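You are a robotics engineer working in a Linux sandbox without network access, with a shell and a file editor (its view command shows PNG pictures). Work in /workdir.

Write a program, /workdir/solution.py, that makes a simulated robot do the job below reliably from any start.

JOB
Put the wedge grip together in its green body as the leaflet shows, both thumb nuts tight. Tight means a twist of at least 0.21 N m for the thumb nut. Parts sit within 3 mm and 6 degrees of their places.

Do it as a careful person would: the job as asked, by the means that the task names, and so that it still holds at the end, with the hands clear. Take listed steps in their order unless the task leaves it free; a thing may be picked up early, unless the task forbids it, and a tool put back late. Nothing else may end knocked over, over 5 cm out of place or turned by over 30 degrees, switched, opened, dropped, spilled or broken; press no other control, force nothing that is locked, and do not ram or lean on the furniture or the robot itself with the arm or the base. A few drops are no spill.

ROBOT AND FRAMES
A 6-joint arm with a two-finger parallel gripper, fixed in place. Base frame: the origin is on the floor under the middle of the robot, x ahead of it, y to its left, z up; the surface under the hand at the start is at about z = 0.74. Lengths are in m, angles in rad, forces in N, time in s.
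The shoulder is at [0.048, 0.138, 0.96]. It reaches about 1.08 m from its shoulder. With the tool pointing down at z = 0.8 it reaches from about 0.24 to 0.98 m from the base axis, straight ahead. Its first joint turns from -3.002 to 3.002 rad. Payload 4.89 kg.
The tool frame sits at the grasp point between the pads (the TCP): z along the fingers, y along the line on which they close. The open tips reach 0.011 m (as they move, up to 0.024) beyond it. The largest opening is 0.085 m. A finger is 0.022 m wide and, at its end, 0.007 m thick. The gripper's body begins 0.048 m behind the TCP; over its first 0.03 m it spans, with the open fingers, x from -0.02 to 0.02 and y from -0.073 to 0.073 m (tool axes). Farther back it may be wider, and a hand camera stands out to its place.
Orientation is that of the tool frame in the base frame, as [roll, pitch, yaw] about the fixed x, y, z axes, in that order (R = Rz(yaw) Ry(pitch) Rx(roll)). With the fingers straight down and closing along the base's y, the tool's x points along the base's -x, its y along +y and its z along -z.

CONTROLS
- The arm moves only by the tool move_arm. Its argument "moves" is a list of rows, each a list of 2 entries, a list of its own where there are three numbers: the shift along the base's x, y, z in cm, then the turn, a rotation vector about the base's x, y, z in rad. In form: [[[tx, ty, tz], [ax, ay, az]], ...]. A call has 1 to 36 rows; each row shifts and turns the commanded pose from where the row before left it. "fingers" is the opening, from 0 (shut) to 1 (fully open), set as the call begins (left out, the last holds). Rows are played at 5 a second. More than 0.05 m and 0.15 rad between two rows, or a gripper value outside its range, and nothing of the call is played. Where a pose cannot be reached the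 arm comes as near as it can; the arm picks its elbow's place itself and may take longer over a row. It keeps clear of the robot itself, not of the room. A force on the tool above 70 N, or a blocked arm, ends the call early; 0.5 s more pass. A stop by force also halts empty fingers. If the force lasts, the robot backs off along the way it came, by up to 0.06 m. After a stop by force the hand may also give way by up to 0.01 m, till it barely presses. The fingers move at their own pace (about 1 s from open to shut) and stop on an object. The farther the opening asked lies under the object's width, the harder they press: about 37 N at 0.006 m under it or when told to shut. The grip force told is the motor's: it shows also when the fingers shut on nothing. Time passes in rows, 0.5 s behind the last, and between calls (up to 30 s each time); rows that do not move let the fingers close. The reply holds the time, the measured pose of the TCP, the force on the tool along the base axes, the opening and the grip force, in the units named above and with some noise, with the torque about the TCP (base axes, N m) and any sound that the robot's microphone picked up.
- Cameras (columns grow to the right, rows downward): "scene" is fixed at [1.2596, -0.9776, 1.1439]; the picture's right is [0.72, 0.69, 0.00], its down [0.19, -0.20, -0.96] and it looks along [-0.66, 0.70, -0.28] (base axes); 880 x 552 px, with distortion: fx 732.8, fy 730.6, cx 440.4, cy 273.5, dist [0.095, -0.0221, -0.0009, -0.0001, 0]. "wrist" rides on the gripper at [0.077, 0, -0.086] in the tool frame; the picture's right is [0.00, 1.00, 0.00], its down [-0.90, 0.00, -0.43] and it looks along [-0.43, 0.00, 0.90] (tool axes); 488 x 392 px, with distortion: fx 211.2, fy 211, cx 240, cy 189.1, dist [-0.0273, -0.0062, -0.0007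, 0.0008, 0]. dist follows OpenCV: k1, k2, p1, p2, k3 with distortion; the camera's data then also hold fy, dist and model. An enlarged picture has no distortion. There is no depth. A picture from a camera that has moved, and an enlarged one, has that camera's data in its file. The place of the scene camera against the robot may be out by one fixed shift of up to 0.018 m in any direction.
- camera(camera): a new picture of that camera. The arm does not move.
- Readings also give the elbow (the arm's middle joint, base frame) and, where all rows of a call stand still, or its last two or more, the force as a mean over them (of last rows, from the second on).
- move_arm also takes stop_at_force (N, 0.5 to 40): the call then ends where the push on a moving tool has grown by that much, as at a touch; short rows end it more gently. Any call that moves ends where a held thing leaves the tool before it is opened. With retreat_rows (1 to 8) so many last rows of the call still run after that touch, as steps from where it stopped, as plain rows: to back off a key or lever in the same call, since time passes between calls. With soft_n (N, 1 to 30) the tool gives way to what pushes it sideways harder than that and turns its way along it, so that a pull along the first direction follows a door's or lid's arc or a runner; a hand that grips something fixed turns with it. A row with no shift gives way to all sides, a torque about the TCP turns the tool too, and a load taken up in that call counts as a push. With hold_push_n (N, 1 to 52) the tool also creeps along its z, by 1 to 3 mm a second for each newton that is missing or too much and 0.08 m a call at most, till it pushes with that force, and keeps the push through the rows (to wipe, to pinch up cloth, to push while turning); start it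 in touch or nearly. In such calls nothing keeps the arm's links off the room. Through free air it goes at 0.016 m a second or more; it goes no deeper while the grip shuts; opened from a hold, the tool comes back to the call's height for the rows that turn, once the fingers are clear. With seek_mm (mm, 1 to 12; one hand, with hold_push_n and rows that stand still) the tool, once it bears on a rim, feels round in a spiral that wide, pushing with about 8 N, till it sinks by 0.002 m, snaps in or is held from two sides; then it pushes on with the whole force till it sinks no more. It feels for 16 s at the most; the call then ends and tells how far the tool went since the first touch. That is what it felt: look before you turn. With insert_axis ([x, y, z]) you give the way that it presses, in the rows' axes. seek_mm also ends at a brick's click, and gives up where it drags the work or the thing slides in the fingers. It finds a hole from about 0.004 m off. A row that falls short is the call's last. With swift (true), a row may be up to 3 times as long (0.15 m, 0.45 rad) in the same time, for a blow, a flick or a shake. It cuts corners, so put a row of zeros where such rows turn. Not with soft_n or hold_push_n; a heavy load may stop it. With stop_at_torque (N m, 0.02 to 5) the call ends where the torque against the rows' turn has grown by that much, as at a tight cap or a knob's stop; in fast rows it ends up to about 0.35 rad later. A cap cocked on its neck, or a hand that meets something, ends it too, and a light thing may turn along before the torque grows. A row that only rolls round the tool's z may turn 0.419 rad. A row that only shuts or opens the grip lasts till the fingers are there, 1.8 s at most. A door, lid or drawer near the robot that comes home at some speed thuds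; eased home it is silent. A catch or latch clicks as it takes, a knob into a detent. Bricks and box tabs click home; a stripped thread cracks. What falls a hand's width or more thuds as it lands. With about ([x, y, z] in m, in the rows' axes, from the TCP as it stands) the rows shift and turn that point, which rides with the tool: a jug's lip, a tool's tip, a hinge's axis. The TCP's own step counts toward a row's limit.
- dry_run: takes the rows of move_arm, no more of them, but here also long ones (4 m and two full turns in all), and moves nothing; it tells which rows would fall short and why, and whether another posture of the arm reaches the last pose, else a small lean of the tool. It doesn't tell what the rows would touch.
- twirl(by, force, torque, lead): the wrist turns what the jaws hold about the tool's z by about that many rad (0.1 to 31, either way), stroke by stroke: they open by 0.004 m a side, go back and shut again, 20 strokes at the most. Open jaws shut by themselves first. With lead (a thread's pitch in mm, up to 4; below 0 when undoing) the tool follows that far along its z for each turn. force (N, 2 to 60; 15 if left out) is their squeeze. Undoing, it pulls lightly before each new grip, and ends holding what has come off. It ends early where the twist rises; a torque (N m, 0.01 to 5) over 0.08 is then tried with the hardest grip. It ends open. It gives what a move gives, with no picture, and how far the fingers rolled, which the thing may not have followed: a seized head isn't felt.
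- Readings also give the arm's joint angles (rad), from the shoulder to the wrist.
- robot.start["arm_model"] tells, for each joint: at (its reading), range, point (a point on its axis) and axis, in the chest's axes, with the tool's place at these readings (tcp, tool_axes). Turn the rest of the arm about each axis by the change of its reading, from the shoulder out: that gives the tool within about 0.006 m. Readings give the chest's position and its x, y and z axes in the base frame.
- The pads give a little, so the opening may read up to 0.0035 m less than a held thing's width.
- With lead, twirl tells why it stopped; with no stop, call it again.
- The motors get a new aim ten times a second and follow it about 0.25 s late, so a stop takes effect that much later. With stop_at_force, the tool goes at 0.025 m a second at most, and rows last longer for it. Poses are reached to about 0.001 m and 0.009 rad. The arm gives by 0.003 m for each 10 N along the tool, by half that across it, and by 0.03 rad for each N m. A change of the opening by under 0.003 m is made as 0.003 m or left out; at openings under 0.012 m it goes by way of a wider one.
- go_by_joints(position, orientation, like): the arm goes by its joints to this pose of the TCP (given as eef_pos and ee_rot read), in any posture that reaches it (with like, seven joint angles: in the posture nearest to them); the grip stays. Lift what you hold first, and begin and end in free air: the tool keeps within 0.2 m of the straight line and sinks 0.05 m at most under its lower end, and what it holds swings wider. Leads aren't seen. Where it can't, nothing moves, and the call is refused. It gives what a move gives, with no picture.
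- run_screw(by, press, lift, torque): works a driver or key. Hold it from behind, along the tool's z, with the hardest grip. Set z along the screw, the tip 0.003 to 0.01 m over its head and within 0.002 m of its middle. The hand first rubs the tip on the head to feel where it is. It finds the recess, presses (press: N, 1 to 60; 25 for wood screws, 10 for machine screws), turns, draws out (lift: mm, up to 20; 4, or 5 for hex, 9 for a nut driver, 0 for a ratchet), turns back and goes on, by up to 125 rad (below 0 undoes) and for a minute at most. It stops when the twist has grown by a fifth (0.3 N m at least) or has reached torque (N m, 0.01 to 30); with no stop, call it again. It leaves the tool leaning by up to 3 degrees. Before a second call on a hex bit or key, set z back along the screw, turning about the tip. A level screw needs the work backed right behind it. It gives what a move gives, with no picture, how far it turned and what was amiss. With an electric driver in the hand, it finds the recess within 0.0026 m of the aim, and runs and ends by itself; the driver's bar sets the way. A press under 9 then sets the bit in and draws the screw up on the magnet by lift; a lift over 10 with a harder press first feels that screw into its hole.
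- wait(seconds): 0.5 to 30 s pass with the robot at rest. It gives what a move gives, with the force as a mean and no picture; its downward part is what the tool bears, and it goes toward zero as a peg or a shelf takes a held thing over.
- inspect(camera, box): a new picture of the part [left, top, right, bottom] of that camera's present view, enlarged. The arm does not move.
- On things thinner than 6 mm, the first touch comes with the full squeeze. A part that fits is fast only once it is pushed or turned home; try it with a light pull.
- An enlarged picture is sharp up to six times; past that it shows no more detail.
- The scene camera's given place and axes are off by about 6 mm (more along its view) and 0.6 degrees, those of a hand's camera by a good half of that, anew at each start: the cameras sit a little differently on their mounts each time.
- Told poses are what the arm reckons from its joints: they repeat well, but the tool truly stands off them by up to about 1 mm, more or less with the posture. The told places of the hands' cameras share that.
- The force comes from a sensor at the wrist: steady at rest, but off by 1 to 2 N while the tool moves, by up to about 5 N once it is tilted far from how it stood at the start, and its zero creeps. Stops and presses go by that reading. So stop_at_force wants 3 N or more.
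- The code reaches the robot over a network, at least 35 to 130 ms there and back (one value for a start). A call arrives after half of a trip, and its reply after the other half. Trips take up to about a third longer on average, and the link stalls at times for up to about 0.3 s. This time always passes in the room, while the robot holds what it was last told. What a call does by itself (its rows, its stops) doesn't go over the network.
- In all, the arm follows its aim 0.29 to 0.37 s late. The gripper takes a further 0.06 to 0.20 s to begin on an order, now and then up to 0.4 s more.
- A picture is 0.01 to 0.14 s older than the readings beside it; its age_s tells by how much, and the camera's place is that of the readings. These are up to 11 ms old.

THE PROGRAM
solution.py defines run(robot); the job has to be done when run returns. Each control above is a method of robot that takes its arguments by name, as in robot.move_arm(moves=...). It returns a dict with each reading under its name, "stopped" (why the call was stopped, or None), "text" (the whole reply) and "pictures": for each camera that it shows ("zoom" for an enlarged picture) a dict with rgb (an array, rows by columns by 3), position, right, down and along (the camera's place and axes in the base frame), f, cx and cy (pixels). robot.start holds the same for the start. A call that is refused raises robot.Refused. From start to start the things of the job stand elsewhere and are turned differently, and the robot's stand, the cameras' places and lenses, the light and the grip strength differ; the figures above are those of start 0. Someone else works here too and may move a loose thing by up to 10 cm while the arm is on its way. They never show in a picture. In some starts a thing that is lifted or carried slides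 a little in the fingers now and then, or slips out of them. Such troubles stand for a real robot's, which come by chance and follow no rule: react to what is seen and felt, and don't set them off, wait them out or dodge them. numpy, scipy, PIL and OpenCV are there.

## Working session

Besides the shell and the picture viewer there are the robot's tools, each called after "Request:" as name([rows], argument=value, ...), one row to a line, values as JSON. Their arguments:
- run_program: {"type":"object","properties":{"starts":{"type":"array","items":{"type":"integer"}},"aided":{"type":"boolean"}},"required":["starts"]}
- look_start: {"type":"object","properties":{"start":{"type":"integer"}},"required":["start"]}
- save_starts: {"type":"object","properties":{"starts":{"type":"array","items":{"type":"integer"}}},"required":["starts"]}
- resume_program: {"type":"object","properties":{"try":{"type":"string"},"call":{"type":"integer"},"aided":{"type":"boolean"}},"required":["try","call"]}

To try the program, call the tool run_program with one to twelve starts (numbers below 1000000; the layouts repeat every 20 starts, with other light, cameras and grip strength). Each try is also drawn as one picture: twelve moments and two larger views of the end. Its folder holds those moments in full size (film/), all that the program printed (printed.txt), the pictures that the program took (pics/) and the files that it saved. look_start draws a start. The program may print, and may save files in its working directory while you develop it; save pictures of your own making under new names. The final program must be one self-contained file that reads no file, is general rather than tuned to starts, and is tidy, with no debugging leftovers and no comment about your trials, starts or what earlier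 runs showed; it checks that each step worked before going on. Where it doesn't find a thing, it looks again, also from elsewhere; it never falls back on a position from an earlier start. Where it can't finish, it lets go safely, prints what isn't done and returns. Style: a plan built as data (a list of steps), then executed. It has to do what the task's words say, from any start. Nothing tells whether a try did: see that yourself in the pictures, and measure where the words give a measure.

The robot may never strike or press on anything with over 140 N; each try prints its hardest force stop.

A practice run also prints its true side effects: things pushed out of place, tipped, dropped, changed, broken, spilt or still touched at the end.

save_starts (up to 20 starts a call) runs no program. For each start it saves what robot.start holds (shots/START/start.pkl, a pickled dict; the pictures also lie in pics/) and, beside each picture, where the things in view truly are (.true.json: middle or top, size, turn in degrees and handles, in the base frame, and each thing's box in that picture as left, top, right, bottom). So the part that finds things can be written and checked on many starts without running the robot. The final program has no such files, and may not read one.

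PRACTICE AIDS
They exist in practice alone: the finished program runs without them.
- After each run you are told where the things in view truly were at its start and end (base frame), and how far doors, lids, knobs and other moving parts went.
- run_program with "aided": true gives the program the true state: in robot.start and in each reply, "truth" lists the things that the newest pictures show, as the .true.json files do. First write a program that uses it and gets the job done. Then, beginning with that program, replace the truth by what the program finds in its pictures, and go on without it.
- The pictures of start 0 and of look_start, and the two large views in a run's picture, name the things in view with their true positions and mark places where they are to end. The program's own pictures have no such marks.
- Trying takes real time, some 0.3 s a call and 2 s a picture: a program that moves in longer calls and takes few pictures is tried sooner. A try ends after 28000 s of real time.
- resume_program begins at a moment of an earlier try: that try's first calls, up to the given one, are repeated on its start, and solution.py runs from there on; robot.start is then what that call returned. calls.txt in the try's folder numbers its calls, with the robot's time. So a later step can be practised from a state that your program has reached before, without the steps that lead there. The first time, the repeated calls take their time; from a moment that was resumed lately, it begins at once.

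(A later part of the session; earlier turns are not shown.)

```bash
cd /workdir && cat src/30_vision.py src/40_arm.py src/45_eyes.py
```

```text
# ---------------------------------------------------------------- pictures

BINS, REACHES = 8, (1, 2, 3, 4, 6, 8, 11, 16, 24)


def has_tint(colours, tint, grey):
    r, g, b = np.moveaxis((colours + np.float32(3)) / np.float32(grey), -1, 0)
    return tint(g, np.log(r / g), np.log(b / g))


class View:
    """One picture without distortion, its camera's place, and the hand that stands in it."""

    def __init__(self, picture, mount, hand=()):
        self.rgb, self.f = picture["rgb"], float(picture["f"])
        self.centre = np.array([picture["cx"], picture["cy"]], float)
        self.whole = "dist" in picture
        if self.whole:
            straight = np.array([[self.f, 0, picture["cx"]], [0, self.f, picture["cy"]], [0, 0, 1]])
            lens = straight.copy()
            lens[1, 1] = picture["fy"]
            maps = cv2.initUndistortRectifyMap(lens, np.array(picture["dist"], float), None, straight,
                                               self.rgb.shape[1::-1], cv2.CV_32FC1)
            self.rgb = cv2.remap(self.rgb, *maps, cv2.INTER_CUBIC, borderMode=cv2.BORDER_REPLICATE)
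        u, _, vt = np.linalg.svd(np.c_[picture["right"], picture["down"], picture["along"]])
        self.told = pose(picture["position"], u @ vt)
        self.mount, self.hand = mount, list(hand)
        self.size = np.array(self.rgb.shape[1::-1])
        self.tone = cv2.GaussianBlur(16 * np.sqrt(self.rgb.astype(np.float32) + 8), (0, 0), 0.7)
        self.responses = {}

    @property
    def T(self):
        return self.told @ self.mount

    @property
    def eye(self):
        return self.T[:3, 3]

    def local(self, points):
        return apply(inv(self.T), points)

    def project(self, points):
        q = self.local(points)
        return q[..., :2] / np.maximum(q[..., 2:], 0.01) * self.f + self.centre

    def on_level(self, pixels, z):
        """Where the rays through these pixels meet the height z."""
        q = (np.asarray(pixels, float) - self.centre) / self.f
        ray = np.concatenate([q, np.ones_like(q[..., :1])], -1) @ self.T[:3, :3].T
        return self.eye + ray * (z - self.eye[2]) / np.minimum(ray[..., 2:], -0.02)

    def scale(self, point):
        """Pixels to the metre at that point."""
        return self.f / max(self.local(point)[2], 0.01)

    def inside(self, pixels, border=1):
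        return np.all((pixels >= border) & (pixels < self.size - 1 - border), -1)

    def sees(self, points, screens=(), border=1):
        """Which points lie in the picture with nothing before them."""
        seen = self.inside(self.project(points), border)
        middle = points.mean(0)
        radius = np.linalg.norm(points - middle, axis=1).max()
        for hull in self.hand + list(screens):
            if hull.in_way(middle, radius, self.eye):
                seen[seen] = ~hull.hides(points[seen], self.eye)
        return seen

    def sample(self, image, points):
        pixels = np.clip(self.project(points).round(), 0, self.size - 1).astype(int)
        return image[..., pixels[:, 1], pixels[:, 0]]

    def tinted(self, tint, grey):
        """Which pixels have that colour."""
        return has_tint(cv2.blur(self.rgb, (3, 3)), tint, grey).astype(np.float32)

    def share(self, tint, grey, points):
        """The share of these points that show that colour."""
        return has_tint(self.sample(np.moveaxis(cv2.blur(self.rgb, (3, 3)), 2, 0), points).T, tint, grey).mean()

    def edges(self):
        """For each direction, how strong an edge runs through each pixel, from 0 to 100."""
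        tone = cv2.GaussianBlur(self.tone, (0, 0), 0.6)
        gx, gy = (cv2.Sobel(tone, cv2.CV_32F, *d, scale=1 / 8) for d in ((1, 0), (0, 1)))
        xx, xy, yy = (cv2.GaussianBlur(np.sum(a, 2), (0, 0), 0.8) for a in (gx * gx, gx * gy, gy * gy))
        sharp = np.hypot(xx - yy, 2 * xy)
        strength, direction = 100 * sharp / (sharp + 16), np.arctan2(2 * xy, xx - yy)
        return [np.uint8(strength * np.maximum(np.cos(direction - 2 * np.pi * b / BINS), 0) ** 2) for b in range(BINS)]

    def response(self, reach):
        """For each direction, by how much edges within so many pixels run that way rather than across it."""
        reach = min(REACHES, key=lambda r: abs(r - reach))
        if reach not in self.responses:
            disc = cv2.getStructuringElement(cv2.MORPH_ELLIPSE, (2 * reach + 1,) * 2)
            maps = np.array([cv2.blur(cv2.dilate(edges, disc), (reach // 2 * 2 + 1,) * 2) for edges in self.edges], np.int8)
            self.responses = dict(list(self.responses.items())[-2:])
            self.responses[reach] = maps - np.roll(maps, BINS // 2, 0) // 2
        return self.responses[reach]

    def trace(self, shape, T, screens=(), most=None):
        """The visible edge points of a shape: in the room, in the picture, their normals there, and their weights."""
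        index, rim = shape.visible(T, self.eye, screens, most)
        points = apply(T, shape.points[index])
        pixels = self.project(points)
        along = self.project(points + shape.step * shape.tangents[index] @ T[:3, :3].T) - pixels
        step = shape.step * self.scale(apply(T, shape.middle))
        weights = np.where(rim, 1.0, 0.4) * np.minimum(2 * np.linalg.norm(along, axis=1) / step, 1) * min(1.5 * step, 1)
        return points, pixels, unit(np.c_[-along[:, 1], along[:, 0]]), weights

    def nearest_edges(self, pixels, normals, spread):
        """Along each normal, the offset to the likeliest edge, and its strength."""
        steps = np.arange(-np.ceil(2 * spread + 2), np.ceil(2 * spread + 2) + 0.1, 0.5)
        along = np.c_[normals[:, 1], -normals[:, 0]]
        line = pixels[:, None] + steps[:, None] * normals[:, None]
        profile = sum(cv2.remap(self.tone, (line + k * along[:, None]).astype(np.float32), None, cv2.INTER_CUBIC,
                                borderMode=cv2.BORDER_REPLICATE) for k in (-1.5, 0, 1.5)) / 3
        slope = np.linalg.norm(profile[:, 2:] - profile[:, :-2], axis=2)
        before, here, after, steps = slope[:, :-2], slope[:, 1:-1], slope[:, 2:], steps[2:-2]
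        merit = (here >= after) * (here > before) * np.sqrt(np.maximum(here - 2, 0)) * np.exp(-0.5 * (steps / spread) ** 2)
        best = np.arange(len(pixels)), merit.argmax(1)
        bend = np.minimum(before[best] - 2 * here[best] + after[best], -1e-6)
        offset = steps[best[1]] + np.clip(0.25 * (before[best] - after[best]) / bend, -0.5, 0.5)
        return offset, np.clip((here[best] - 2) / 6, 0, 1) * (merit[best] > 0)


def sweep(shape, views, poses, shifts, slack, screens=()):
    """How well edges bear out each pose at each shift, give or take the slack: a table of scores."""
    scores, middle = [], apply(poses[0], shape.middle)
    before = [[h for h in view.hand + list(screens) if h.in_way(middle, 1.2 * shape.radius, view.eye)] for view in views]
    for T in poses:
        total, count = np.zeros(len(shifts)), np.zeros(len(shifts))
        for view, hulls in zip(views, before):
            points, _, normals, _ = view.trace(shape, T, hulls, most=200)
            bins = np.round(np.arctan2(normals[:, 1], normals[:, 0]) * BINS / np.pi).astype(int) % BINS
            q = view.local(points).astype(np.float32) + (shifts @ view.T[:3, :3]).astype(np.float32)[:, None]
            zoom = view.f / np.maximum(q[..., 2], 0.01)
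            u, v = ((q[..., k] * zoom + (view.centre[k] + 0.5)).astype(int) for k in (0, 1))
            seen = (u > 0) & (v > 0) & (u < view.size[0]) & (v < view.size[1])
            response = view.response(slack * view.scale(apply(T, shape.middle)))
            total += np.sum(response[bins, v * seen, u * seen] * seen, 1, int) / 100
            count += seen.sum(1)
        scores.append(total / (count + 25))
    return np.array(scores)


def grid(radius, step):
    line = np.arange(-int(radius / step), int(radius / step) + 1) * step
    points = np.array([(x, y, 0) for x in line for y in line])
    return points[np.linalg.norm(points, axis=1) <= radius]


def best_guesses(shape, views, poses, shifts, slack, count, screens=()):
    """The best scoring poses of a sweep that differ from each other."""
    scores = sweep(shape, views, poses, shifts, slack, screens)
    guesses = []
    for i in np.argsort(-scores.max(1)):
        T = shifted(poses[i], shifts[scores[i].argmax()])
        if not any(alike(T, other, 4 * slack, 0.2) for other in guesses):
            guesses.append(T)
        if len(guesses) == count:
            break
    return guesses


def fit(shape, views, T, spreads, give, screens=(), axes=np.eye(3), mount=None):
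    """Pulls a shape's edges onto those in the views.

    spreads: how far to look for an edge, round by round; give: how freely the pose may shift and
    turn along the axes. With a mount, the camera's mount is corrected along with the pose.
    """
    start, n = T, 6 if mount is None else 12
    frame = np.kron(np.eye(4), axes)
    stiffness = (frame / np.square(np.r_[give, [5 * MM] * 3, [0.01] * 3]) @ frame.T)[:n, :n]
    for spread in spreads:
        middle = apply(T, shape.middle)
        rows, misses, weights, widths = [], [], [], []
        for view in views:
            points, pixels, normals, _ = view.trace(shape, T, view.hand + list(screens), most=2500)
            keep = view.inside(pixels, 3)
            if keep.sum() < 5:
                continue
            points, pixels, normals = points[keep], pixels[keep], normals[keep]
            width = max(spread * view.scale(middle), 1.0)
            offset, strength = view.nearest_edges(pixels, normals, width)
            q = view.local(points)
            pull = np.c_[normals, -np.sum(normals * q[:, :2], 1) / q[:, 2]] * view.f / q[:, 2:]
            push = pull @ view.T[:3, :3].T
            rows.append(np.c_[push, np.cross(points - middle, push), -pull, -np.cross(q, pull)])
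            misses.append(offset)
            weights.append(strength)
            widths.append(np.full(len(offset), width))
        if not rows:
            break
        J, miss, weight, width = np.vstack(rows)[:, :n], *map(np.concatenate, (misses, weights, widths))
        strayed = np.r_[middle - apply(start, shape.middle), rotvec(T[:3, :3] @ start[:3, :3].T)]
        if mount is not None:
            strayed = np.r_[strayed, mount[:3, 3], rotvec(mount[:3, :3])]
        step = np.zeros(n)
        for softness in (1.5, 1.0, 0.7, 0.5, 0.4, 0.4):
            w = weight / (1 + ((miss - J @ step) / (softness * width)) ** 2) ** 2 / (4 * width ** 2)
            step = np.linalg.solve((J * w[:, None]).T @ J + stiffness, J.T @ (w * miss) - stiffness @ strayed)
        T = shifted(turned(T, step[3:6], middle), step[:3])
        if mount is not None:
            mount[:] = mount @ pose(step[6:9], rot(step[9:]))
    return T


def borne_out(shape, view, T, screens, slack):
    """For the edge points that a view shows: how well it bears each out, their weights, and their outward normals."""
    _, pixels, normals, weights = view.trace(shape, T, view.hand + list(screens), most=1500)
    keep, middle = view.inside(pixels, 3), apply(T, shape.middle)
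    pixels, normals, width = pixels[keep], normals[keep], max(slack * view.scale(middle), 0.8)
    offset, strength = view.nearest_edges(pixels, normals, width) if keep.any() else np.zeros((2, 0))
    normals *= np.sign(np.sum(normals * (pixels - view.project(middle)), 1, keepdims=True))
    return np.minimum(2 * strength, 1) / (1 + (offset / width) ** 4), weights[keep], normals


def support(shape, views, T, screens=(), slack=0.25 * MM):
    """The share of a shape's visible edges that the views bear out, its outline counting most."""
    found = [borne_out(shape, view, T, screens, slack) for view in views]
    return sum(hits @ weights for hits, weights, _ in found) / (sum(weights.sum() for _, weights, _ in found) + 15)


def rod_doubt(shape, views, T, screens, slack):
    """What speaks against a rod, which any two lines side by side resemble: an end lacking, or the lines running on."""
    weakest = []
    for view in views:
        hits, weights, normals = borne_out(shape, view, T, screens, slack)
        sides = weights[:, None] * np.maximum(normals @ circle(0, 0, 1, 12).T, 0) ** 4
        weakest.append(np.min((hits @ sides + 1) / (sides.sum(0) + 2)))
    beyond = max(support(shape, views, T @ pose((0, 0, side * shape.radius)), screens, slack) for side in (-2, 2))
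    return max(0.45 - np.mean(weakest), 0) + 0.6 * max(beyond - 0.3, 0)


def narrowing(start, end=0.25 * MM):
    """Search spreads that shrink from start to end."""
    return list(np.geomspace(start, end, 2 + int(2.2 * np.log(start / end)))) + [end]


def level(shift, turn, lift=1 * MM):
    """The give of a thing that stands flat."""
    return [shift, shift, lift, 0.002, 0.002, turn]


def loose(shift, turn):
    return [shift] * 3 + [turn] * 3


# ---------------------------------------------------------------- the arm, the hand and the room round them

UPPER, FORE, WRIST, TOOL = 0.425, 0.392, 0.1, 0.242
SHOULDER_SIDE, ELBOW_SIDE, WRIST_SIDE = 0.138, 0.007, 0.134
HOUSING = Hull([(x, y, z) for x, z in circle(0, 0, 0.063, 16) for y in (0, 0.222)]
               + [(x, y, 0.13) for x, y in circle(0, SHOULDER_SIDE, 0.052, 16)])


class Trouble(Exception):
    """A step did not work, and may be tried again."""


class Impasse(Exception):
    """The job cannot go on."""


@functools.lru_cache(None)
def hand_boxes(half_mm):
    """The hand as boxes in the tool's frame (low and high corner), and all their corners."""
    h, t = half_mm, tip(2 * half_mm * MM) / MM
    finger = [(-11, 11, h, h + 7.5, t - 38, t), (-8, 8, h + 7.5, h + 14, t - 38, t - 3),
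              (-14, 14, h + 7.5, h + 22, t - 46, t - 26), (-20, 20, h + 3, h + 34, t - 64, t - 38),
              (-20, 20, 20, max(h + 34, 62), -100, t - 64)]
    rest = [(-20, 20, -40, 40, -78, -48), (-44, 44, -44, 44, -145, -72), (-60, -28, -19, 19, -120, -69),
            (40, 100, -23, 23, -125, -77)]
    rows = finger + [(x0, x1, -y1, -y0, z0, z1) for x0, x1, y0, y1, z0, z1 in finger] + rest
    boxes = np.array(rows, float).reshape(-1, 3, 2) * MM
    return boxes, np.array([corner for b in boxes for corner in itertools.product(*b)])


def hand_hulls(T, width):
    """The parts of the hand that stand in the pictures, a little larger than they are."""
    boxes, _ = hand_boxes(round(width / 2 / MM, 1))
    grown = boxes[:-1] + np.array([-0.6, 0.6]) * MM
    return [Hull(list(itertools.product(*b))).at(T) for b in grown]


class Thing:
    """A shape at a pose, and the berth to give it beyond its faces; a soft one may be brushed at need."""

    def __init__(self, shape, T, berth=0.0, soft=False):
        self.shape, self.berth, self.least = shape, berth, 2 * MM if soft else -np.inf
        self.put(T)

    def put(self, T):
        self.T, self.hulls = pose(T[:3, 3], rot(rotvec(T[:3, :3]))), self.shape.at(T)
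        self.middle, self.frame = apply(T, self.shape.middle), apply(T, self.shape.frame)

    def gap(self, points, radii=0.0):
        return max(min((h.gap(points) - radii).min() for h in self.hulls) - self.berth, self.least)


class Arm:
    """Kinematics, clearance and motion."""

    def __init__(self, robot):
        self.robot, model = robot, robot.start["arm_model"]
        self.foot = np.array(robot.start["chest position"]) + model["point"][0]
        self.ranges = np.delete(model["range"], 2, 0) + [0.06, -0.06]
        self.table = 0.74
        self.read(robot.start)
        self.aim = self.T

    def read(self, reply):
        self.T = pose(reply["eef_pos"], Rotation.from_euler("xyz", reply["ee_rot"]).as_matrix())
        self.width, self.force = reply["gripper_width"], np.array(reply["ft_force"])
        self.reply = reply

    def joints(self, T):
        """The joint angles for a pose with the elbow up; None where it is out of reach."""
        x, z = T[:3, 0], T[:3, 2]
        centre = T[:3, 3] - TOOL * z - self.foot
        if np.hypot(*centre[:2]) < 0.3:
            return None
        q1 = np.arctan2(centre[1], centre[0]) - np.arcsin(WRIST_SIDE / np.hypot(*centre[:2]))
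        out, side = np.array([(np.cos(q1), np.sin(q1), 0), (-np.sin(q1), np.cos(q1), 0)])
        link = unit(cross(z, side))
        w = centre - WRIST * link
        bend = ((w @ out) ** 2 + w[2] ** 2 - UPPER ** 2 - FORE ** 2) / (2 * UPPER * FORE)
        if abs(bend) > 0.96 or abs(z @ side) > 0.92:
            return None
        q3 = np.arccos(bend)
        q2 = np.arctan2(w @ out, w[2]) - np.arctan2(FORE * np.sin(q3), UPPER + FORE * bend)
        q = np.array([q1, q2, q3, q2 + q3 + np.arctan2(link[2], link @ out), np.arccos(z @ side),
                      np.arctan2(cross(x, link) @ z, -link @ x)])
        return q if np.all((q > self.ranges[:, 0]) & (q < self.ranges[:, 1])) else None

    def frame(self, q):
        """At these joint angles: the tool's pose, and balls that fill the links, with their radii."""
        out, side = np.array([(np.cos(q[0]), np.sin(q[0]), 0), (-np.sin(q[0]), np.cos(q[0]), 0)])
        upper, fore, link = (np.sin(a) * out + np.cos(a) * EZ for a in (q[1], q[1] + q[2], q[1] + q[2] - q[3] + np.pi / 2))
        z = np.cos(q[4]) * side + np.sin(q[4]) * cross(side, link)
        x = -np.cos(q[5]) * link - np.sin(q[5]) * cross(z, link)
        shoulder, elbow = self.foot + SHOULDER_SIDE * side, self.foot + ELBOW_SIDE * side + UPPER * upper
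        first = elbow + FORE * fore
        second = first + (WRIST_SIDE - ELBOW_SIDE) * side
        centre = second + WRIST * link
        rods = [(shoulder, shoulder + UPPER * upper, 0.0505, 30), (shoulder + 0.41 * upper + 0.014 * side, elbow, 0.081, 7),
                (elbow, first, 0.042, 16), (first, second, 0.056, 7),
                (second, centre, 0.056, 6), (centre - 0.02 * z, centre + 0.1 * z, 0.045, 6)]
        balls = np.vstack([a + np.outer(np.arange(n) / (n - 1), b - a) for a, b, _, n in rods])
        return pose(centre + TOOL * z, np.c_[x, cross(z, x), z]), balls, np.concatenate([[r] * n for _, _, r, n in rods])

    def hand_gap(self, T, width, things):
        """The least room between the hand and the table or these things."""
        boxes, corners = hand_boxes(round(width / 2 / MM, 1))
        corners = apply(T, corners)
        gap = corners[:, 2].min() - self.table
        for thing in things:
            if np.linalg.norm(thing.middle - T[:3, 3] + 0.06 * T[:3, 2]) < thing.shape.radius + 0.15:
                local = ((thing.frame - T[:3, 3]) @ T[:3, :3])[:, None]
                beyond = np.maximum(np.maximum(boxes[..., 0] - local, local - boxes[..., 1]), 0)
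                apart = np.sqrt(np.sum(beyond * beyond, 2).min()) - thing.berth
                gap = min(gap, max(apart, thing.least), thing.gap(corners))
        return gap

    def arm_gap(self, T, things):
        """The least room between the links and the table or these things; negative if out of reach."""
        q = self.joints(T)
        if q is None:
            return -1.0
        _, balls, radii = self.frame(q)
        lowest = (balls[:, 2] - radii).min()
        return min([lowest - self.table] + [t.gap(balls, radii) for t in things if t.frame[:, 2].max() > lowest - 0.05])

    def shoulder_gap(self, T, thing):
        """The room between a thing and the shoulder's housing, at this pose or as it swings round to it."""
        q = self.joints(T)
        if thing is None or q is None:
            return np.inf
        return min(HOUSING.gap((thing.frame - self.foot) @ rot((q[0] + before) * EZ) @ rot(lean * EY)).min()
                   for before, lean in ((0, q[1]), (0.2, 0), (0.4, 0)))

    def load_gap(self, load, things):
        """The least room between a carried thing and the table or these things."""
        near = [t for t in things if np.linalg.norm(t.middle - load.middle) < t.shape.radius + load.shape.radius + 0.04]
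        return min([load.frame[:, 2].min() - self.table]
                   + [min(t.gap(load.frame), max(load.gap(t.frame) - t.berth, t.least)) for t in near])

    def line(self, A, B, step=0.02):
        """Poses from A straight to B."""
        count = max(1, int(np.ceil(max(distance(A, B) / step, angle_between(A, B) / 0.12))))
        way = rotvec(B[:3, :3] @ A[:3, :3].T)
        return [pose(A[:3, 3] + s * (B[:3, 3] - A[:3, 3]), rot(s * way) @ A[:3, :3]) for s in np.arange(1, count + 1) / count]

    def arc(self, A, B, lift):
        """Poses from A to B by evenly turning joints, with the upper arm lifted by so much on the way."""
        qa, qb = self.joints(A), self.joints(B)

        def poses(count):
            return [self.frame(qa + s * (qb - qa) + np.sin(np.pi * s) * lift * np.array([0, -1, 0, -1, 0, 0]))[0]
                    for s in np.arange(count + 1) / count]

        if qa is None or qb is None:
            return self.line(A, B, 0.014)
        rough = poses(12)
        longest = max(max(distance(P, Q) / 0.014, angle_between(P, Q) / 0.045) for P, Q in zip(rough, rough[1:]))
        return poses(int(12 * longest) + 1)[1:]

    def follow(self, poses, rest=1, **options):
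        """Plays these poses as rows; tells why it was stopped, if it was."""
        rows, before = [], self.aim
        for T in poses:
            rows.append([list((T[:3, 3] - before[:3, 3]) * 100), list(rotvec(T[:3, :3] @ before[:3, :3].T))])
            before = T
        rows += [[[0, 0, 0], [0, 0, 0]]] * rest
        for first in range(0, len(rows), 36):
            self.read(self.robot.move_arm(moves=rows[first:first + 36], **options))
            if self.reply["stopped"]:
                break
        strayed = not alike(self.T, before, 6 * MM, 0.05)
        error = self.T[:3, 3] - before[:3, 3], rotvec(self.T[:3, :3] @ before[:3, :3].T)
        self.aim = self.T if self.reply["stopped"] or strayed else shifted(turned(before, 0.35 * error[1], before[:3, 3]),
                                                                           0.35 * error[0])
        return self.reply["stopped"] or ("fell short" if strayed else None)

    def fingers(self, width):
        if abs(width - self.width) > MM:
            rows = 3 + int(abs(width - self.width) / OPEN * 5)
            self.follow([], rest=rows, fingers=float(np.clip(width / OPEN, 0, 1)))

    def straight(self, T):
        return self.follow(self.line(self.aim, T))

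    def route(self, goal, things, width, load=None, floor=0.0):
        """The lowest way to the goal that keeps clear of things, as the legs up, across and down; None if there is none.

        load: the shape that is carried, and its pose in the tool's frame; floor: the least height
        at which the tool goes across, unless the goal is near.
        """
        def room(T):
            gap = self.hand_gap(T, width, things)
            return gap if load is None else min(gap, self.load_gap(Thing(load[0], T @ load[1]), things))

        def clear(T):
            return self.arm_gap(T, things) > links and \
                room(T) > min([0.012] + [gap - MM + 0.2 * distance(T, end) for end, gap in ends])

        def above(T, z, back):
            """Over T at that height, or back along the tool; drawn in toward the robot as far as the reach calls for."""
            way, inward = T[:3, 2] / min(T[2, 2], -0.5) if back else EZ, unit((self.foot - T[:3, 3]) * [1, 1, 0])
            spots = (shifted(T, max(z - T[2, 3], 0) * (way + slope * inward)) for slope in (0, 0.3, 0.7, 1.5))
            return next((S for S in spots if self.joints(S) is not None), T)

        start = self.aim
        ends = [(start, room(start)), (goal, room(goal))]
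        links = min([0.012] + [self.arm_gap(end, things) - 2 * MM for end in (start, goal)])
        near = alike(start, goal, 0.05, 0.3)
        low = max(min(start[2, 3], goal[2, 3]), 0 if near else floor)
        rises, lifts = (0, 0.02, 0.04, 0.06, 0.09, 0.12, 0.16, 0.22, 0.3), (0, 0.1, 0.25, 0.45)
        for rise, lift, *back in sorted(itertools.product(rises, lifts, (0, 1), (0, 1)), key=np.array([1, 0.6, 0.1, 0.1]).dot):
            first, last = above(start, low + rise, back[0]), above(goal, low + rise, back[1])
            legs = [self.line(start, first, 0.014), self.arc(first, last, lift), self.line(last, goal, 0.014)]
            if all(clear(T) for skip in (5, 1) for leg in legs for T in leg[::skip]):
                return legs
        return None

    def travel(self, legs, stride):
        """Goes along a route, by so many of its poses in each row."""
        return self.follow([T for leg in legs for T in leg[::-stride][::-1]])


# ---------------------------------------------------------------- the cameras

class Eyes:
    """Takes pictures, and keeps what is known of how each camera sits on its mount."""

    def __init__(self, robot, arm):
        self.robot, self.arm, self.lenses = robot, arm, robot.start["pictures"]
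        self.mounts = {"wrist": np.eye(4), "scene": np.eye(4)}
        self.scene_true = False
        self.fixed = View(self.lenses["scene"], None).told
        self.holder = inv(arm.T) @ View(self.lenses["wrist"], None).told

    def place(self, camera, T):
        """Where a camera is while the tool is at T."""
        return (T @ self.holder if camera == "wrist" else self.fixed) @ self.mounts[camera]

    def frame(self, camera, points):
        """The part of the camera's present view that holds these points; None if they are out of it."""
        lens = self.lenses[camera]
        q = apply(inv(self.place(camera, self.arm.T)), points)
        q = np.clip(q[:, :2] / np.maximum(q[:, 2:], 0.01), -1.5, 1.5)
        pixels = q * (1 + lens["dist"][0] * np.sum(q * q, 1, keepdims=True)) * lens["f"] + [lens["cx"], lens["cy"]]
        size = np.array(lens["rgb"].shape[1::-1])
        low, high = np.maximum(pixels.min(0) - 4, 0), np.minimum(pixels.max(0) + 4, size)
        if np.any(high <= low):
            return None
        half = size / 2 * np.clip(np.max((high - low) / size), 1 / 6, 1)
        middle = np.clip((low + high) / 2, half, size - half)
        return [int(round(v)) for v in np.r_[middle - half, middle + half]]

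    def take(self, camera, points=None):
        """A picture, enlarged to these points if any are given."""
        part = None if points is None else self.frame(camera, points)
        if part is None:
            picture = self.robot.camera(camera=camera)["pictures"][camera]
        else:
            picture = self.robot.inspect(camera=camera, box=part)["pictures"]["zoom"]
        return View(picture, self.mounts[camera], hand_hulls(self.arm.T, self.arm.width))

    def station(self, target, away, heading, slant, tilt=0.0):
        """The tool's pose that puts the hand's camera so far from the target.

        The camera stands toward the heading as seen from the tool, and its ray slants that much
        from the tool's axis; a tilt lifts the camera's side of the hand.
        """
        R = rot(heading * EZ) @ rot(np.pi * EX) @ rot(tilt * EY)
        ray = R @ [-np.sin(slant), 0, np.cos(slant)]
        return pose(target - away * ray - R @ self.holder[:3, 3], R)
```

```bash
cd /workdir && cat src/50_find.py
```

```text
# ---------------------------------------------------------------- finding things

LIKELY, SURE, CLEAR = 0.4, 0.55, 0.7  # scores of a part: worth a close look, borne out by one, beyond doubt
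SLANTS = [rot(angle * rot(way * EZ) @ EX) for angle in (0, 0.22, 0.45, 0.7, 0.95)
          for way in np.linspace(0, 2 * np.pi, 1 + int(25 * np.sin(angle)), endpoint=False)]


def upright(spot, yaw):
    return pose(spot, rot(yaw * EZ))


def yaw_of(T):
    return np.arctan2(T[1, 0], T[0, 0])


def block(T, half):
    """The corners of a box round a pose."""
    return apply(T, np.array(list(itertools.product((-1, 1), repeat=3))) * half)


def green_tint(light, red, blue):
    return (red < -0.17) & (blue < 0.02)


def cloth_tint(light, red, blue):
    return (blue < -0.5) & (red < 0.22)


def find_standing(shape, views, spot, shifts, yaws, slack, screens=(), lift=0.01):
    """The best supported pose of a big thing that stands on the table near a spot, and its support."""
    found = []
    for guess in best_guesses(shape, views, [upright(spot, yaw) for yaw in yaws], shifts, slack, 5, screens):
        T = fit(shape, views, guess, narrowing(1.5 * slack, MM), level(0.02, 0.1, lift), screens)
        found.append((T, support(shape, views, T, screens, 0.5 * MM)))
    return max(found, key=lambda item: item[1])


def find_body(view, table):
    """The body's pose from one view, and its support."""
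    spots = np.array([0.6, 0, table]) + grid(0.8, 0.008)
    spots = spots[view.sees(spots + 0.02 * EZ)]
    green = cv2.blur(view.tinted(green_tint, np.median(view.rgb, (0, 1))), (31, 31))
    spots = spots[view.sample(green, spots + 0.02 * EZ) > 0.25]
    if not len(spots):
        return None, 0.0
    return find_standing(BODY, [view], spots.mean(0), spots - spots.mean(0), np.radians(np.arange(0, 360, 7.5)), 0.005)


def table_grey(view, spot):
    """The colour of the bare table round a spot."""
    points = spot + grid(0.45, 0.01)
    colours = view.sample(np.moveaxis(view.rgb, 2, 0), points[view.sees(points)]).T + 3.0
    gaudy = colours.max(1) / colours.min(1)
    return np.median(colours[gaudy <= np.percentile(gaudy, 30)], 0)


def best_views(views, point, screens, most=3, least=480):
    """The sharpest views that show a point, each from a place of its own."""
    chosen, ring = [], point + grid(0.025, 0.008)
    for view in sorted(views, key=lambda v: -v.scale(point)):
        if len(chosen) < most and view.scale(point) > least and view.inside(view.project(ring), 3).all() and view.sees(ring, screens).mean() > 0.4 \
                and all(np.linalg.norm(view.eye - v.eye) > 0.02 for v in chosen):
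            chosen.append(view)
    return chosen


class Part(Thing):
    """A part of the grip; one that is in its place has its seat in the body's frame."""

    def __init__(self, kind, T, berth=2 * MM):
        super().__init__(kind.shape, T, berth)
        self.kind, self.seat, self.sure = kind, None, False


class Room:
    """What stands where, and the looking that finds it out."""

    def __init__(self, arm, eyes):
        self.arm, self.eyes = arm, eyes
        self.body = self.leaflet = self.leaflet_seen = self.grey = self.due = None
        self.boards, self.clutter, self.lost, self.parts, self.refuted = {}, {}, {}, [], []

    def things(self, *but):
        known = [self.body, self.leaflet, *self.boards.values(), *self.clutter.values(), *self.parts]
        return [thing for thing in known if thing is not None and thing not in but]

    def screens(self, *but):
        return [hull for thing in self.things(*but) if thing.least < 0 for hull in thing.hulls]

    def floor(self, spots, slabs=None):
        """The spots, each at the height of what a part would rest on there: the table, and the boards or these solids."""
        if slabs is None:
            slabs = [board.hulls[0] for board in self.boards.values()]
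            slabs += [RACK.at(board.T) for board in self.boards.values() if board.shape is PIN_BOARD]
        spots = np.c_[spots[:, :2], np.full(len(spots), self.arm.table)]
        for top, slab in sorted(((slab.corners[:, 2].max(), slab) for slab in slabs), key=lambda item: item[0]):
            spots[slab.gap(np.c_[spots[:, :2], np.full(len(spots), top - 2 * MM)]) < 0, 2] = top
        return spots

    # ------------------------------------------------------------ going and looking

    def go(self, goal, held=None, grip=None):
        """Goes to a pose by a clear way, with a part in the hand or without; whether there was one."""
        self.watch_leaflet()
        load = None if held is None else (held.shape, grip)
        hang = 0.04 if held is None else goal[2, 3] - apply(goal @ grip, held.shape.corners)[:, 2].min()
        legs = self.arm.route(goal, self.things(held), self.arm.width, load, self.arm.table + 0.055 + hang)
        if legs is None:
            return False
        stopped = self.arm.travel(legs, 3 if held is None else 2)
        if stopped:
            raise Trouble(f"the arm was stopped on its way ({stopped})")
        return True

    def brush(self, T):
        """The cost of a pose at which the robot's shoulder would touch the leaflet."""
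        gap = self.arm.shoulder_gap(T, self.leaflet)
        return 0.0 if gap > 2 * MM else 0.8 - 100 * gap

    def watch_leaflet(self):
        """Follows the leaflet where the shoulder may have nudged it."""
        if self.leaflet_seen is not None and self.arm.shoulder_gap(self.arm.aim, self.leaflet) < 0.012:
            seen = self.fit_leaflet(self.eyes.take("scene"), self.leaflet_seen)
            self.leaflet.put(seen @ inv(self.leaflet_seen) @ self.leaflet.T)
            self.leaflet_seen = seen

    def fit_leaflet(self, view, T):
        return fit(LEAFLET, [view], T, narrowing(0.006, MM), level(0.01, 0.03, 1e-5), self.screens(self.leaflet))

    def stand(self, target, away, others=(), tilts=(0, 0.35, -0.2, -0.45), but=None):
        """Brings the hand's camera to where it sees the target, from another side than these other places."""
        things, screens, here = self.things(), self.screens(but), self.arm.joints(self.arm.aim)
        ring, stations = target + 0.01 * EZ + grid(0.02, 0.01), []
        for heading, slant, tilt in itertools.product(np.arange(0, 6.28, 0.393), (0.1, 0.3, 0.5), tilts):
            T = self.eyes.station(target, away, heading, slant, tilt)
            q, eye = self.arm.joints(T), self.eyes.place("wrist", T)[:3, 3]
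            if q is not None:
                ray = unit(eye - target)
                alike = sum(max(0, 0.7 - np.arccos(min(ray @ unit(other - target), 1))) for other in others)
                hidden = np.any([h.hides(ring, eye) for h in screens if h.in_way(target, 0.03, eye)] + [[False] * len(ring)], 0)
                swing = 0 if here is None else np.abs(q - here).max()
                stations.append((4 * alike + 4 * hidden.mean() + 0.25 * swing + 0.5 * abs(slant - tilt - 0.3)
                                 + 2 * self.brush(T), T))
        stations = [T for _, T in sorted(stations, key=lambda item: item[0])]
        free = (T for room in (0.015, 0.004) for T in stations
                if self.arm.arm_gap(T, things) > room and self.arm.hand_gap(T, self.arm.width, things) > 0.02)
        if not any(self.go(T) for T in itertools.islice(free, 6)):
            raise Trouble("the camera cannot be brought into view")

    def shoot(self, spot, half, count):
        """From where the hand stands: the whole view, and count by count enlarged ones of a square round a spot."""
        axes = upright(spot, yaw_of(self.arm.T))
        tiles = [block(axes @ pose((x, y, 0.02)), [half / count + 0.02] * 2 + [0.02])
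                 for x, y in itertools.product((np.arange(count) - (count - 1) / 2) * half, repeat=2)]
        return [self.eyes.take("wrist")] + [self.eyes.take("wrist", tile) for tile in tiles]

    # ------------------------------------------------------------ the body and what stands round it

    def find_fixtures(self, views, rough):
        """Finds the leaflet and the tub, which stand behind the body and beside it."""
        B, berth = self.body.T, 0.02 if rough else 0.001
        yaws = yaw_of(B) + np.radians(np.arange(-24, 25, 4))
        for name, shape, place in (("leaflet", LEAFLET, (0, 0.25, 0)), ("tub", TUB, (0.48, 0.05, 0))):
            T, score = find_standing(shape, views, apply(B, place), grid(0.15, 0.008), yaws, 0.007, self.body.hulls,
                                     0.01 if rough else 0.001)
            T[2, 3] = self.arm.table
            if score > 0.3 and shape is LEAFLET:
                self.leaflet = Thing(shape, T, berth)
            elif score > 0.3:
                self.clutter.update(tub=Thing(shape, T, berth + 0.004), washing=Thing(WASHING, T, soft=True))

    def true_cameras(self):
        """Finds the body, and by it how the two cameras sit on their mounts."""
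        for camera in ("scene", "wrist", "scene", "wrist", "scene", "wrist"):
            view = self.eyes.take(camera)
            B, score = find_body(view, self.arm.table)
            if score > 0.5:
                break
            if camera == "wrist":
                swung = turned(self.arm.aim, -0.6 * np.sign(self.arm.aim[1, 3]) * EZ, self.arm.foot)
                self.arm.straight(pose((*swung[:2, 3], self.arm.table + 0.35), swung[:3, :3]))
        else:
            raise Trouble("the green body is not to be seen")
        self.body = Thing(BODY, B, 0.02)
        self.find_fixtures([view], rough=True)
        self.body.put(shifted(B, (self.arm.table - B[2, 3]) * EZ))
        top, views = self.body.T @ pose((0, 0, 0.035)), []
        for away, tilt in ((0.28, 0), (0.22, 0.45), (0.28, 0), (0.22, 0.45)):
            self.stand(top[:3, 3], away, [v.eye for v in views], (tilt,), self.body)
            views.append(self.eyes.take("wrist", block(top, [0.12, 0.075, 0.035])))
        B, _ = find_standing(BODY, views, self.body.T[:3, 3], grid(0.04, 0.003), [yaw_of(B)], 0.004)
        B = fit(BODY, views, B, narrowing(0.005) + [0.25 * MM] * 2, level(0.02, 0.1, 0.01), mount=self.eyes.mounts["wrist"])
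        if min(support(BODY, [view], B) for view in views) < 0.45:
            raise Trouble("the hand's camera does not bear out where the body stands")
        self.body, self.arm.table = Thing(BODY, B), B[2, 3]
        return views

    def true_scene_camera(self):
        view, mount = self.eyes.take("scene", block(self.body.T @ pose((0, 0, 0.035)), [0.13, 0.08, 0.05])), self.eyes.mounts["scene"]
        B = self.body.T
        seen, _ = find_standing(BODY, [view], B[:3, 3], grid(0.05, 0.003), [yaw_of(B)], 0.002, lift=0.02)
        mount[:3, 3] += view.told[:3, :3].T @ (B[:3, 3] - seen[:3, 3])
        fit(BODY, [view], B, narrowing(0.002), loose(1e-5, 1e-5), mount=mount)
        self.eyes.scene_true = bool(support(BODY, [view], B) > 0.55)

    def find_boards(self, views):
        B, screens = self.body.T, self.body.hulls + (self.leaflet.hulls if self.leaflet else [])
        for shape, side in ((JAW_BOARD, -1), (PIN_BOARD, 1)):
            spot = apply(B, (0.255 * side, 0, 0))
            wide = best_views([v for v in views if v.whole], spot, screens, least=0)
            T, score = find_standing(shape, wide, spot, grid(0.13, 0.007), yaw_of(B) + np.radians(np.arange(-90, 90, 4)),
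                                     0.006, screens, 0.001)
            if score > 0.45:
                self.boards[side] = Thing(shape, fit(shape, views, T, narrowing(0.002), level(0.01, 0.05, 1e-4), screens), 0.5 * MM)

    def find_cloth(self, views):
        """A heap of cloth is kept as a soft thing round what shows its colour."""
        spots = self.body.T[:3, 3] + 0.03 * EZ + grid(0.8, 0.01)
        votes = np.zeros(len(spots))
        for view in (v for v in views if v.whole):
            shown = view.sample(cv2.blur(view.tinted(cloth_tint, self.grey), (15, 15)), spots) > 0.6
            votes += view.sees(spots, self.screens()) * np.where(shown, 1, -0.7)
        spots = spots[votes > 0.2]
        if len(spots) > 30:
            spots = spots[np.linalg.norm(spots - np.median(spots, 0), axis=1) < 0.12]
        if len(spots) > 30:
            rim = circle(0, 0, np.sqrt(len(spots) * 100 / np.pi) + 30, 12)
            self.clutter["cloth"] = Thing(Shape([prism(rim, 0, 100, 30)], step=4 * MM), pose(spots.mean(0) - 0.03 * EZ), soft=True)

    # ------------------------------------------------------------ the loose parts

    def judge(self, kind, views, T, screens):
        """How well the views bear out a part at this pose: by edges and colour, in the open, not within a board or the body."""
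        points = apply(T, kind.shape.frame)
        sunk = self.body.gap(points) + self.body.berth < -3.5 * MM \
            or any(board.hulls[0].gap(points + 4 * MM * EZ).min() < -2.5 * MM for board in self.boards.values())
        shown, tinted = 0.0, 0.0
        for view, layer in itertools.product(views, (points, points[points[:, 2] > points[:, 2].max() - 4 * MM])):
            inner = layer + 0.25 * (layer.mean(0) - layer)
            seen = view.sees(inner, screens)
            shown = max(shown, seen.mean())
            if seen.sum() > 10:
                tinted = max(tinted, view.share(kind.tint, self.grey, inner[seen]))
        doubt = 0.4 * max(0.5 - tinted, 0) + max(0.4 - shown, 0) + 0.25 * sunk
        if kind is PIN and views:
            doubt += rod_doubt(kind.shape, views, T, screens, 0.4 * MM)
        return support(kind.shape, views, T, screens, 0.4 * MM) - doubt

    def locate(self, kind, views, spot, radius, ups, screens):
        """The best pose of a part that rests near a spot, flat or aslant, and its score."""
        heights = np.unique(self.floor(spot + grid(kind.shape.radius, 0.005))[:, 2])
        lies, found = [R for up in ups for R in kind.lies(up)], []
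        for z in heights:
            poses = [kind.resting(R, np.r_[spot[:2], z]) for R in lies]
            guesses = best_guesses(kind.shape, views, poses, grid(radius, 2 * MM), 2 * MM, 4, screens)
            found += self.scored(kind, views, guesses, level(0.01, 0.3, 0.7 * MM), screens)
        if 0.25 < max(score for score, _ in found) < (0.8 if len(heights) > 1 else CLEAR):
            guesses = self.tumbled(kind, views, spot, ups, screens)
            found += [(score - 0.04, T) for score, T in self.scored(kind, views, guesses, loose(0.01, 0.3), screens)]
        return max(found, key=lambda item: item[0])

    def scored(self, kind, views, guesses, give, screens):
        fits = [fit(kind.shape, views, T, narrowing(3 * MM, 0.4 * MM), give, screens) for T in guesses]
        return [(self.judge(kind, views, T, screens), T) for T in fits]

    def tumbled(self, kind, views, spot, ups, screens):
        """The best borne out poses in which a part could rest near a spot at any slant, on what stands there."""
        line = np.arange(-50, 51) * 2 * MM
        solids = [h for h in screens if h.gap(spot[None])[0] < 0.1 and h.corners[:, 2].max() < self.arm.table + 0.1]
        ground = self.floor(spot + [(x, y, 0) for x in line for y in line], solids)[:, 2].reshape(len(line), -1)
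        ground = minimum_filter(ground, 3)
        places, ways = grid(0.4 * kind.shape.radius + 0.006, 0.003), circle(0, 0, 1, 8).T
        views, leads = best_views(views, spot, screens, least=0) or views, []
        for R in [S @ R for up in ups for R in kind.lies(up) for S in SLANTS]:
            rim = (kind.shape.frame - kind.shape.middle) @ R.T
            x, y = np.moveaxis(np.round((places[:, None, :2] + rim[:, :2] - line[0]) / (2 * MM)).astype(int), -1, 0)
            needs = ground[x, y] - rim[:, 2]
            middles = np.c_[spot[:2] + places[:, :2], needs.max(1)]
            borne = (needs > middles[:, 2:] - 4 * MM).astype(float) @ (rim[:, :2] @ ways > -5 * MM)
            middles = middles[borne.all(1)]
            if len(middles):
                T = pose(middles.mean(0) - R @ kind.shape.middle, R)
                shifts = middles - middles.mean(0)
                scores = sweep(kind.shape, views, [T], shifts, 2.5 * MM, screens)[0]
                leads.append((scores.max(), shifted(T, shifts[scores.argmax()])))
        return [T for _, T in sorted(leads, key=lambda lead: -lead[0])[:12]]

    def likely_spots(self, kind, views, spots, up, screens):
        """The spots that show the kind's colour, and corners round them, in a good share of the views."""
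        points = spots + 0.8 * np.ptp(kind.shape.corners @ up) * EZ
        votes = np.zeros(len(spots))
        for view in views:
            scale = view.f / max(view.eye[2] - self.arm.table, 0.1)
            tint = cv2.blur(view.tinted(kind.tint, self.grey), (int(0.35 * kind.shape.radius * scale) | 1,) * 2)
            near = np.ones((2 * int(0.8 * kind.shape.radius * scale) + 1,) * 2, np.uint8)
            edges = np.array([cv2.dilate(edges, near) for edges in view.edges])
            busy = np.minimum(edges, np.roll(edges, BINS // 2, 0)).max(0)
            here = (view.sample(tint, points) > 0.45) & ((view.sample(busy, points) > 45) | (kind in (PUSHER, PLATE)))
            sharp = view.f / np.maximum(view.local(points)[:, 2], 0.01) > 480
            votes += sharp * view.sees(points, screens) * np.where(here, 1, -0.5)
        return spots[votes > 0.4]

    def detect(self, kind, views, spots, ups):
        """Adds the missing parts of a kind that the views show at these spots."""
        screens, spots, wanted = self.screens(), self.floor(spots), self.missing(kind)
        solid = [h for thing in self.things(*self.boards.values()) if thing.least < 0 for h in thing.hulls]
        spots = spots[np.min([h.gap(spots + 5 * MM * EZ) for h in solid], 0) > 3 * MM]
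        for other, place in self.refuted:
            if other is kind:
                spots = spots[np.linalg.norm(spots[:, :2] - place[:2], axis=1) > 0.012]
        leads = []
        for up in ups:
            likely = self.likely_spots(kind, views, spots, up, screens)
            cells = np.floor(likely / [0.07, 0.07, 0.004])
            for cell in np.unique(cells, axis=0):
                group = likely[np.all(cells == cell, 1)]
                middle = group.mean(0)
                seeing = best_views(views, middle + 0.02 * EZ, screens, 2)
                if seeing:
                    scores = sweep(kind.shape, seeing, [kind.resting(R, middle) for R in kind.lies(up)],
                                   group - middle, 3 * MM, screens).max(0)
                    leads.append((scores.max(), group[scores.argmax()]))
        tried, found = [], []
        for _, spot in sorted(leads, key=lambda lead: -lead[0]):
            if len(tried) == wanted + 4 or sum(score > CLEAR for score, _ in found) == wanted:
                break
            seeing = best_views(views, spot + 0.02 * EZ, screens)
            if seeing and all(np.linalg.norm(spot - other) > 0.015 for other in tried) \
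                    and all(part.gap(spot[None] + 5 * MM * EZ) > 0 for _, part in found):
                tried.append(spot)
                score, T = self.locate(kind, seeing, spot, 0.012, ups, screens)
                found.append((score, Part(kind, T)))
                found[-1][1].sure = score > CLEAR and len(seeing) > 1
        self.admit(found)

    def admit(self, found):
        """Adds the best of these scored parts, as far as they are missing and stand apart from the others."""
        for score, part in sorted(found, key=lambda item: -item[0]):
            others = [other for other in self.parts if (part.kind, other.kind) != (PIN, CARRIER)]
            apart = all(other.gap(part.frame) > -7 * MM and other.gap(part.middle[None]) > 0 for other in others)
            if self.missing(part.kind) and score > LIKELY and apart:
                self.parts.append(part)

    def missing(self, kind):
        return kind.count - sum(part.kind is kind for part in self.parts)

    def detect_all(self, views, wider):
        """Adds the missing parts, looking near the body and at their usual sides up, or wider."""
        spots = grid(0.62 if wider else 0.5, 0.004)
        spots = apply(self.body.T, spots[np.abs(spots[:, 1]) < (0.4 if wider else 0.28)] + (-0.06, 0.05, 0))
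        for kind in KINDS:
            if kind is PIN and 1 in self.boards and self.missing(kind):
                sockets = apply(self.boards[1].T, np.c_[SOCKETS, [0, 0]] * MM)
                self.detect(kind, views, np.vstack([s + grid(0.004, 0.002) for s in sockets]), [EZ])
            if self.missing(kind) and (wider or kind is not PIN):
                self.detect(kind, views, spots, kind.ups if wider else kind.ups[:kind.usual])

    def survey(self, views=(), wanted=KINDS):
        """Looks over the table, again and from other sides, till all parts of the wanted kinds are found."""
        self.parts, self.refuted = [part for part in self.parts if part.seat is not None], []
        B, views, taken = self.body.T, list(views), {}
        areas = [((0.25, 0), 0.14, 0.3), ((0, 0.06), 0.15, 0.32), ((-0.3, 0.02), 0.27, 0.4)]
        wider = [((0.3, 0), 0.22, 0.36), ((0, -0.2), 0.25, 0.38), ((0, 0.1), 0.22, 0.36), ((-0.35, 0), 0.33, 0.45)]
        for round_ in range(3):
            for (x, y), half, away in wider if round_ else areas:
                spot = apply(B, (x, y, 0))
                for _ in range(1 if round_ else 2):
                    self.stand(spot, away, taken.setdefault(round(x * 3), []))
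                    shots = self.shoot(spot, half, 2 if half > 0.18 else 1)
                    taken[round(x * 3)].append(shots[0].eye)
                    views += shots
            if self.grey is None:
                self.true_scene_camera()
                wholes = [v for v in views if v.whole]
                self.grey = np.median([table_grey(view, B[:3, 3]) for view in wholes], 0)
                wholes.append(self.eyes.take("scene"))
                self.find_fixtures(wholes, rough=False)
                self.leaflet_seen = self.leaflet and self.fit_leaflet(wholes[-1], self.leaflet.T)
            self.find_boards(views)
            self.find_cloth(views)
            self.detect_all(views, round_)
            self.confirm_all()
            if not any(self.missing(kind) for kind in wanted):
                return

    def examine(self, part, views):
        """Finds a part anew, above all by the last of these views; whether it is about where it was thought to be."""
        screens, last = self.screens(part), views[-1:]

        def refined(T, views):
            T = fit(part.shape, views, T, narrowing(2 * MM), [0.005, 0.005, 0.002, 0.05, 0.05, 0.1], screens)
            T = fit(part.shape, last, self.settled(part.kind, T), narrowing(MM), level(0.002, 0.02, 0.1 * MM), screens)
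            return self.judge(part.kind, last, T, screens), T

        score, T = refined(part.T, views)
        if score < CLEAR:
            other = refined(self.locate(part.kind, last, part.middle, 0.016, part.kind.ups, screens)[1], last)
            if other[0] > score + 0.05:
                score, T = other
        if score < SURE:
            return False
        part.put(T)
        part.sure, part.berth = True, 0.0
        return True

    def settled(self, kind, T):
        """The pose laid flat on what is under it, if it is all but that."""
        flat, middle = kind.levelled(T[:3, :3]), apply(T, kind.shape.middle)
        S = kind.resting(flat, self.floor(middle[None])[0])
        return S if alike(S, T, 3.5 * MM, 0.05) else T

    def confirm(self, part):
        """Looks at a doubtful part from close by, from two sides at need; whether it is there, else it is forgotten."""
        eyes = []
        try:
            for _ in range(2):
                self.stand(part.middle, 0.2, eyes, but=part)
                view = self.close_view(part)
                if self.examine(part, [view]):
                    return True
                eyes.append(view.eye)
        except Trouble as trouble:
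            print(f"looking at a {part.kind.name}: {trouble}")
        self.forget(part)
        return False

    def forget(self, part):
        self.parts.remove(part)
        self.refuted.append((part.kind, part.middle))

    def confirm_all(self):
        for part in [p for p in self.parts if not p.sure]:
            self.confirm(part)

    def close_view(self, part):
        return self.eyes.take("wrist", block(pose(part.middle), [0.7 * part.shape.radius + 0.014] * 2 + [0.02]))

    def search(self, kind, spot):
        """Looks round a spot, then on the body and the boards, then everywhere, for a part that is not where it was."""
        spot, views = np.r_[spot[:2], self.arm.table], []
        self.lost[kind] = spot
        self.body.berth = 0.04
        try:
            for _ in range(2):
                self.stand(spot, 0.3, [v.eye for v in views[:1]])
                views += self.shoot(spot, 0.15, 2)
            for part in [p for p in self.parts if p.seat is None]:
                screens = self.screens(part)
                seeing = best_views(views, part.middle, screens)
                T = fit(part.shape, seeing, part.T, narrowing(2 * MM, 0.4 * MM), loose(0.003, 0.05), screens)
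                if seeing and self.judge(part.kind, seeing, T, screens) < 0.45:
                    self.parts.remove(part)
            for _ in range(3):
                refuted = len(self.refuted)
                for other in sorted(KINDS, key=lambda k: k is not kind):
                    if self.missing(other):
                        self.detect(other, views, spot + grid(0.2, 0.003), other.ups)
                self.confirm_all()
                if len(self.refuted) == refuted:
                    break
            for thing in sorted([self.body, *self.boards.values()], key=lambda thing: thing.gap(spot[None])):
                if self.missing(kind):
                    self.search_on(thing, kind)
            if self.missing(kind):
                self.survey(wanted=[kind])
        finally:
            self.body.berth = 0.0

    def search_on(self, thing, kind):
        """Looks from four sides for a part that has fallen on the body or a board, or into its seat."""
        half, views, found = np.abs(thing.shape.corners).max(0), [], []
        top = thing.T @ pose(0.6 * half[2] * EZ)
        for _ in range(4):
            self.stand(top[:3, 3], 0.25, [v.eye for v in views], but=thing)
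            views.append(self.eyes.take("wrist", block(top, half * (1, 1, 0) + 0.03)))
        screens, due = self.screens(), thing is self.body and kind is self.due.kind
        seats = [shifted(thing.T @ self.due.seat, z * MM * EZ) for z in (0, 4, 8) if due]
        heaps = (self.tumbled(kind, views, spot, kind.ups, screens) for spot in self.tinted_spots(thing, kind, views, screens))
        for guesses in itertools.chain([seats], heaps):
            found += self.scored(kind, views, guesses, loose(0.01, 0.3), screens)
            if any(score > CLEAR for score, _ in found):
                break
        for score, T in sorted(found, key=lambda item: -item[0]):
            part = Part(kind, T)
            if not any(other is kind and np.linalg.norm(place - part.middle) < 0.012 for other, place in self.refuted):
                self.admit([(score, part)])
                self.confirm_all()

    def tinted_spots(self, thing, kind, views, screens):
        """The places over a thing, and round it if it is tall, where the views agree most on a kind's colour."""
        half = np.abs(thing.shape.corners).max(0) / MM
        margin = 0.6 * kind.shape.radius / MM if thing is self.body else 0
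        lines = [np.arange(-h - margin, h + margin, 4) for h in half[:2]] + [np.arange(2, half[2] + 24, 4)]
        cells = np.stack(np.meshgrid(*lines, indexing="ij"), -1)
        points = apply(thing.T, cells.reshape(-1, 3) * MM)
        seen = np.array([view.sees(points, screens) for view in views])
        shown = np.array([view.sample(view.tinted(kind.tint, self.grey), points) for view in views])
        votes = (seen.sum(0) > 1) * np.clip(np.sum(seen * (1.5 * shown - 1), 0), 0, None)
        votes = gaussian_filter(votes.reshape(cells.shape[:3]), kind.shape.radius / 0.016, mode="constant").ravel()
        for _ in range(4):
            spot = points[votes.argmax()]
            if votes.max() > 0.02:
                yield spot
            votes[np.linalg.norm((points - spot)[:, :2], axis=1) < 0.8 * kind.shape.radius] = 0

    def reckon_body(self, screens):
        """Takes the body, and all that goes by it, to be where the hand's camera now sees it; gives the view."""
        views = [self.eyes.take("wrist", block(self.body.T @ pose((0, 0, 0.04)), [0.1, 0.056, 0.02]))]
        B = fit(BODY, views, self.body.T, narrowing(1.5 * MM), [0.002, 0.002, 0.5 * MM, 0.002, 0.002, 0.005], screens)
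        if support(BODY, views, B, screens) < 0.4:
            B, score = find_standing(BODY, views, B[:3, 3], grid(0.11, 0.004), yaw_of(B) + np.arange(-4, 5) * 0.08, 0.003,
                                     screens, 0.001)
            if score < 0.4:
                raise Trouble("the body is not where it was")
        change = B @ inv(self.body.T)
        for thing in [self.body] + [part for part in self.parts if part.seat is not None]:
            thing.put(change @ thing.T)
        if np.linalg.norm(apply(change, self.body.middle) - self.body.middle) < 3 * MM:
            mount = self.eyes.mounts["scene"]
            mount[:] = inv(self.eyes.fixed) @ change @ self.eyes.fixed @ mount
        return views
```

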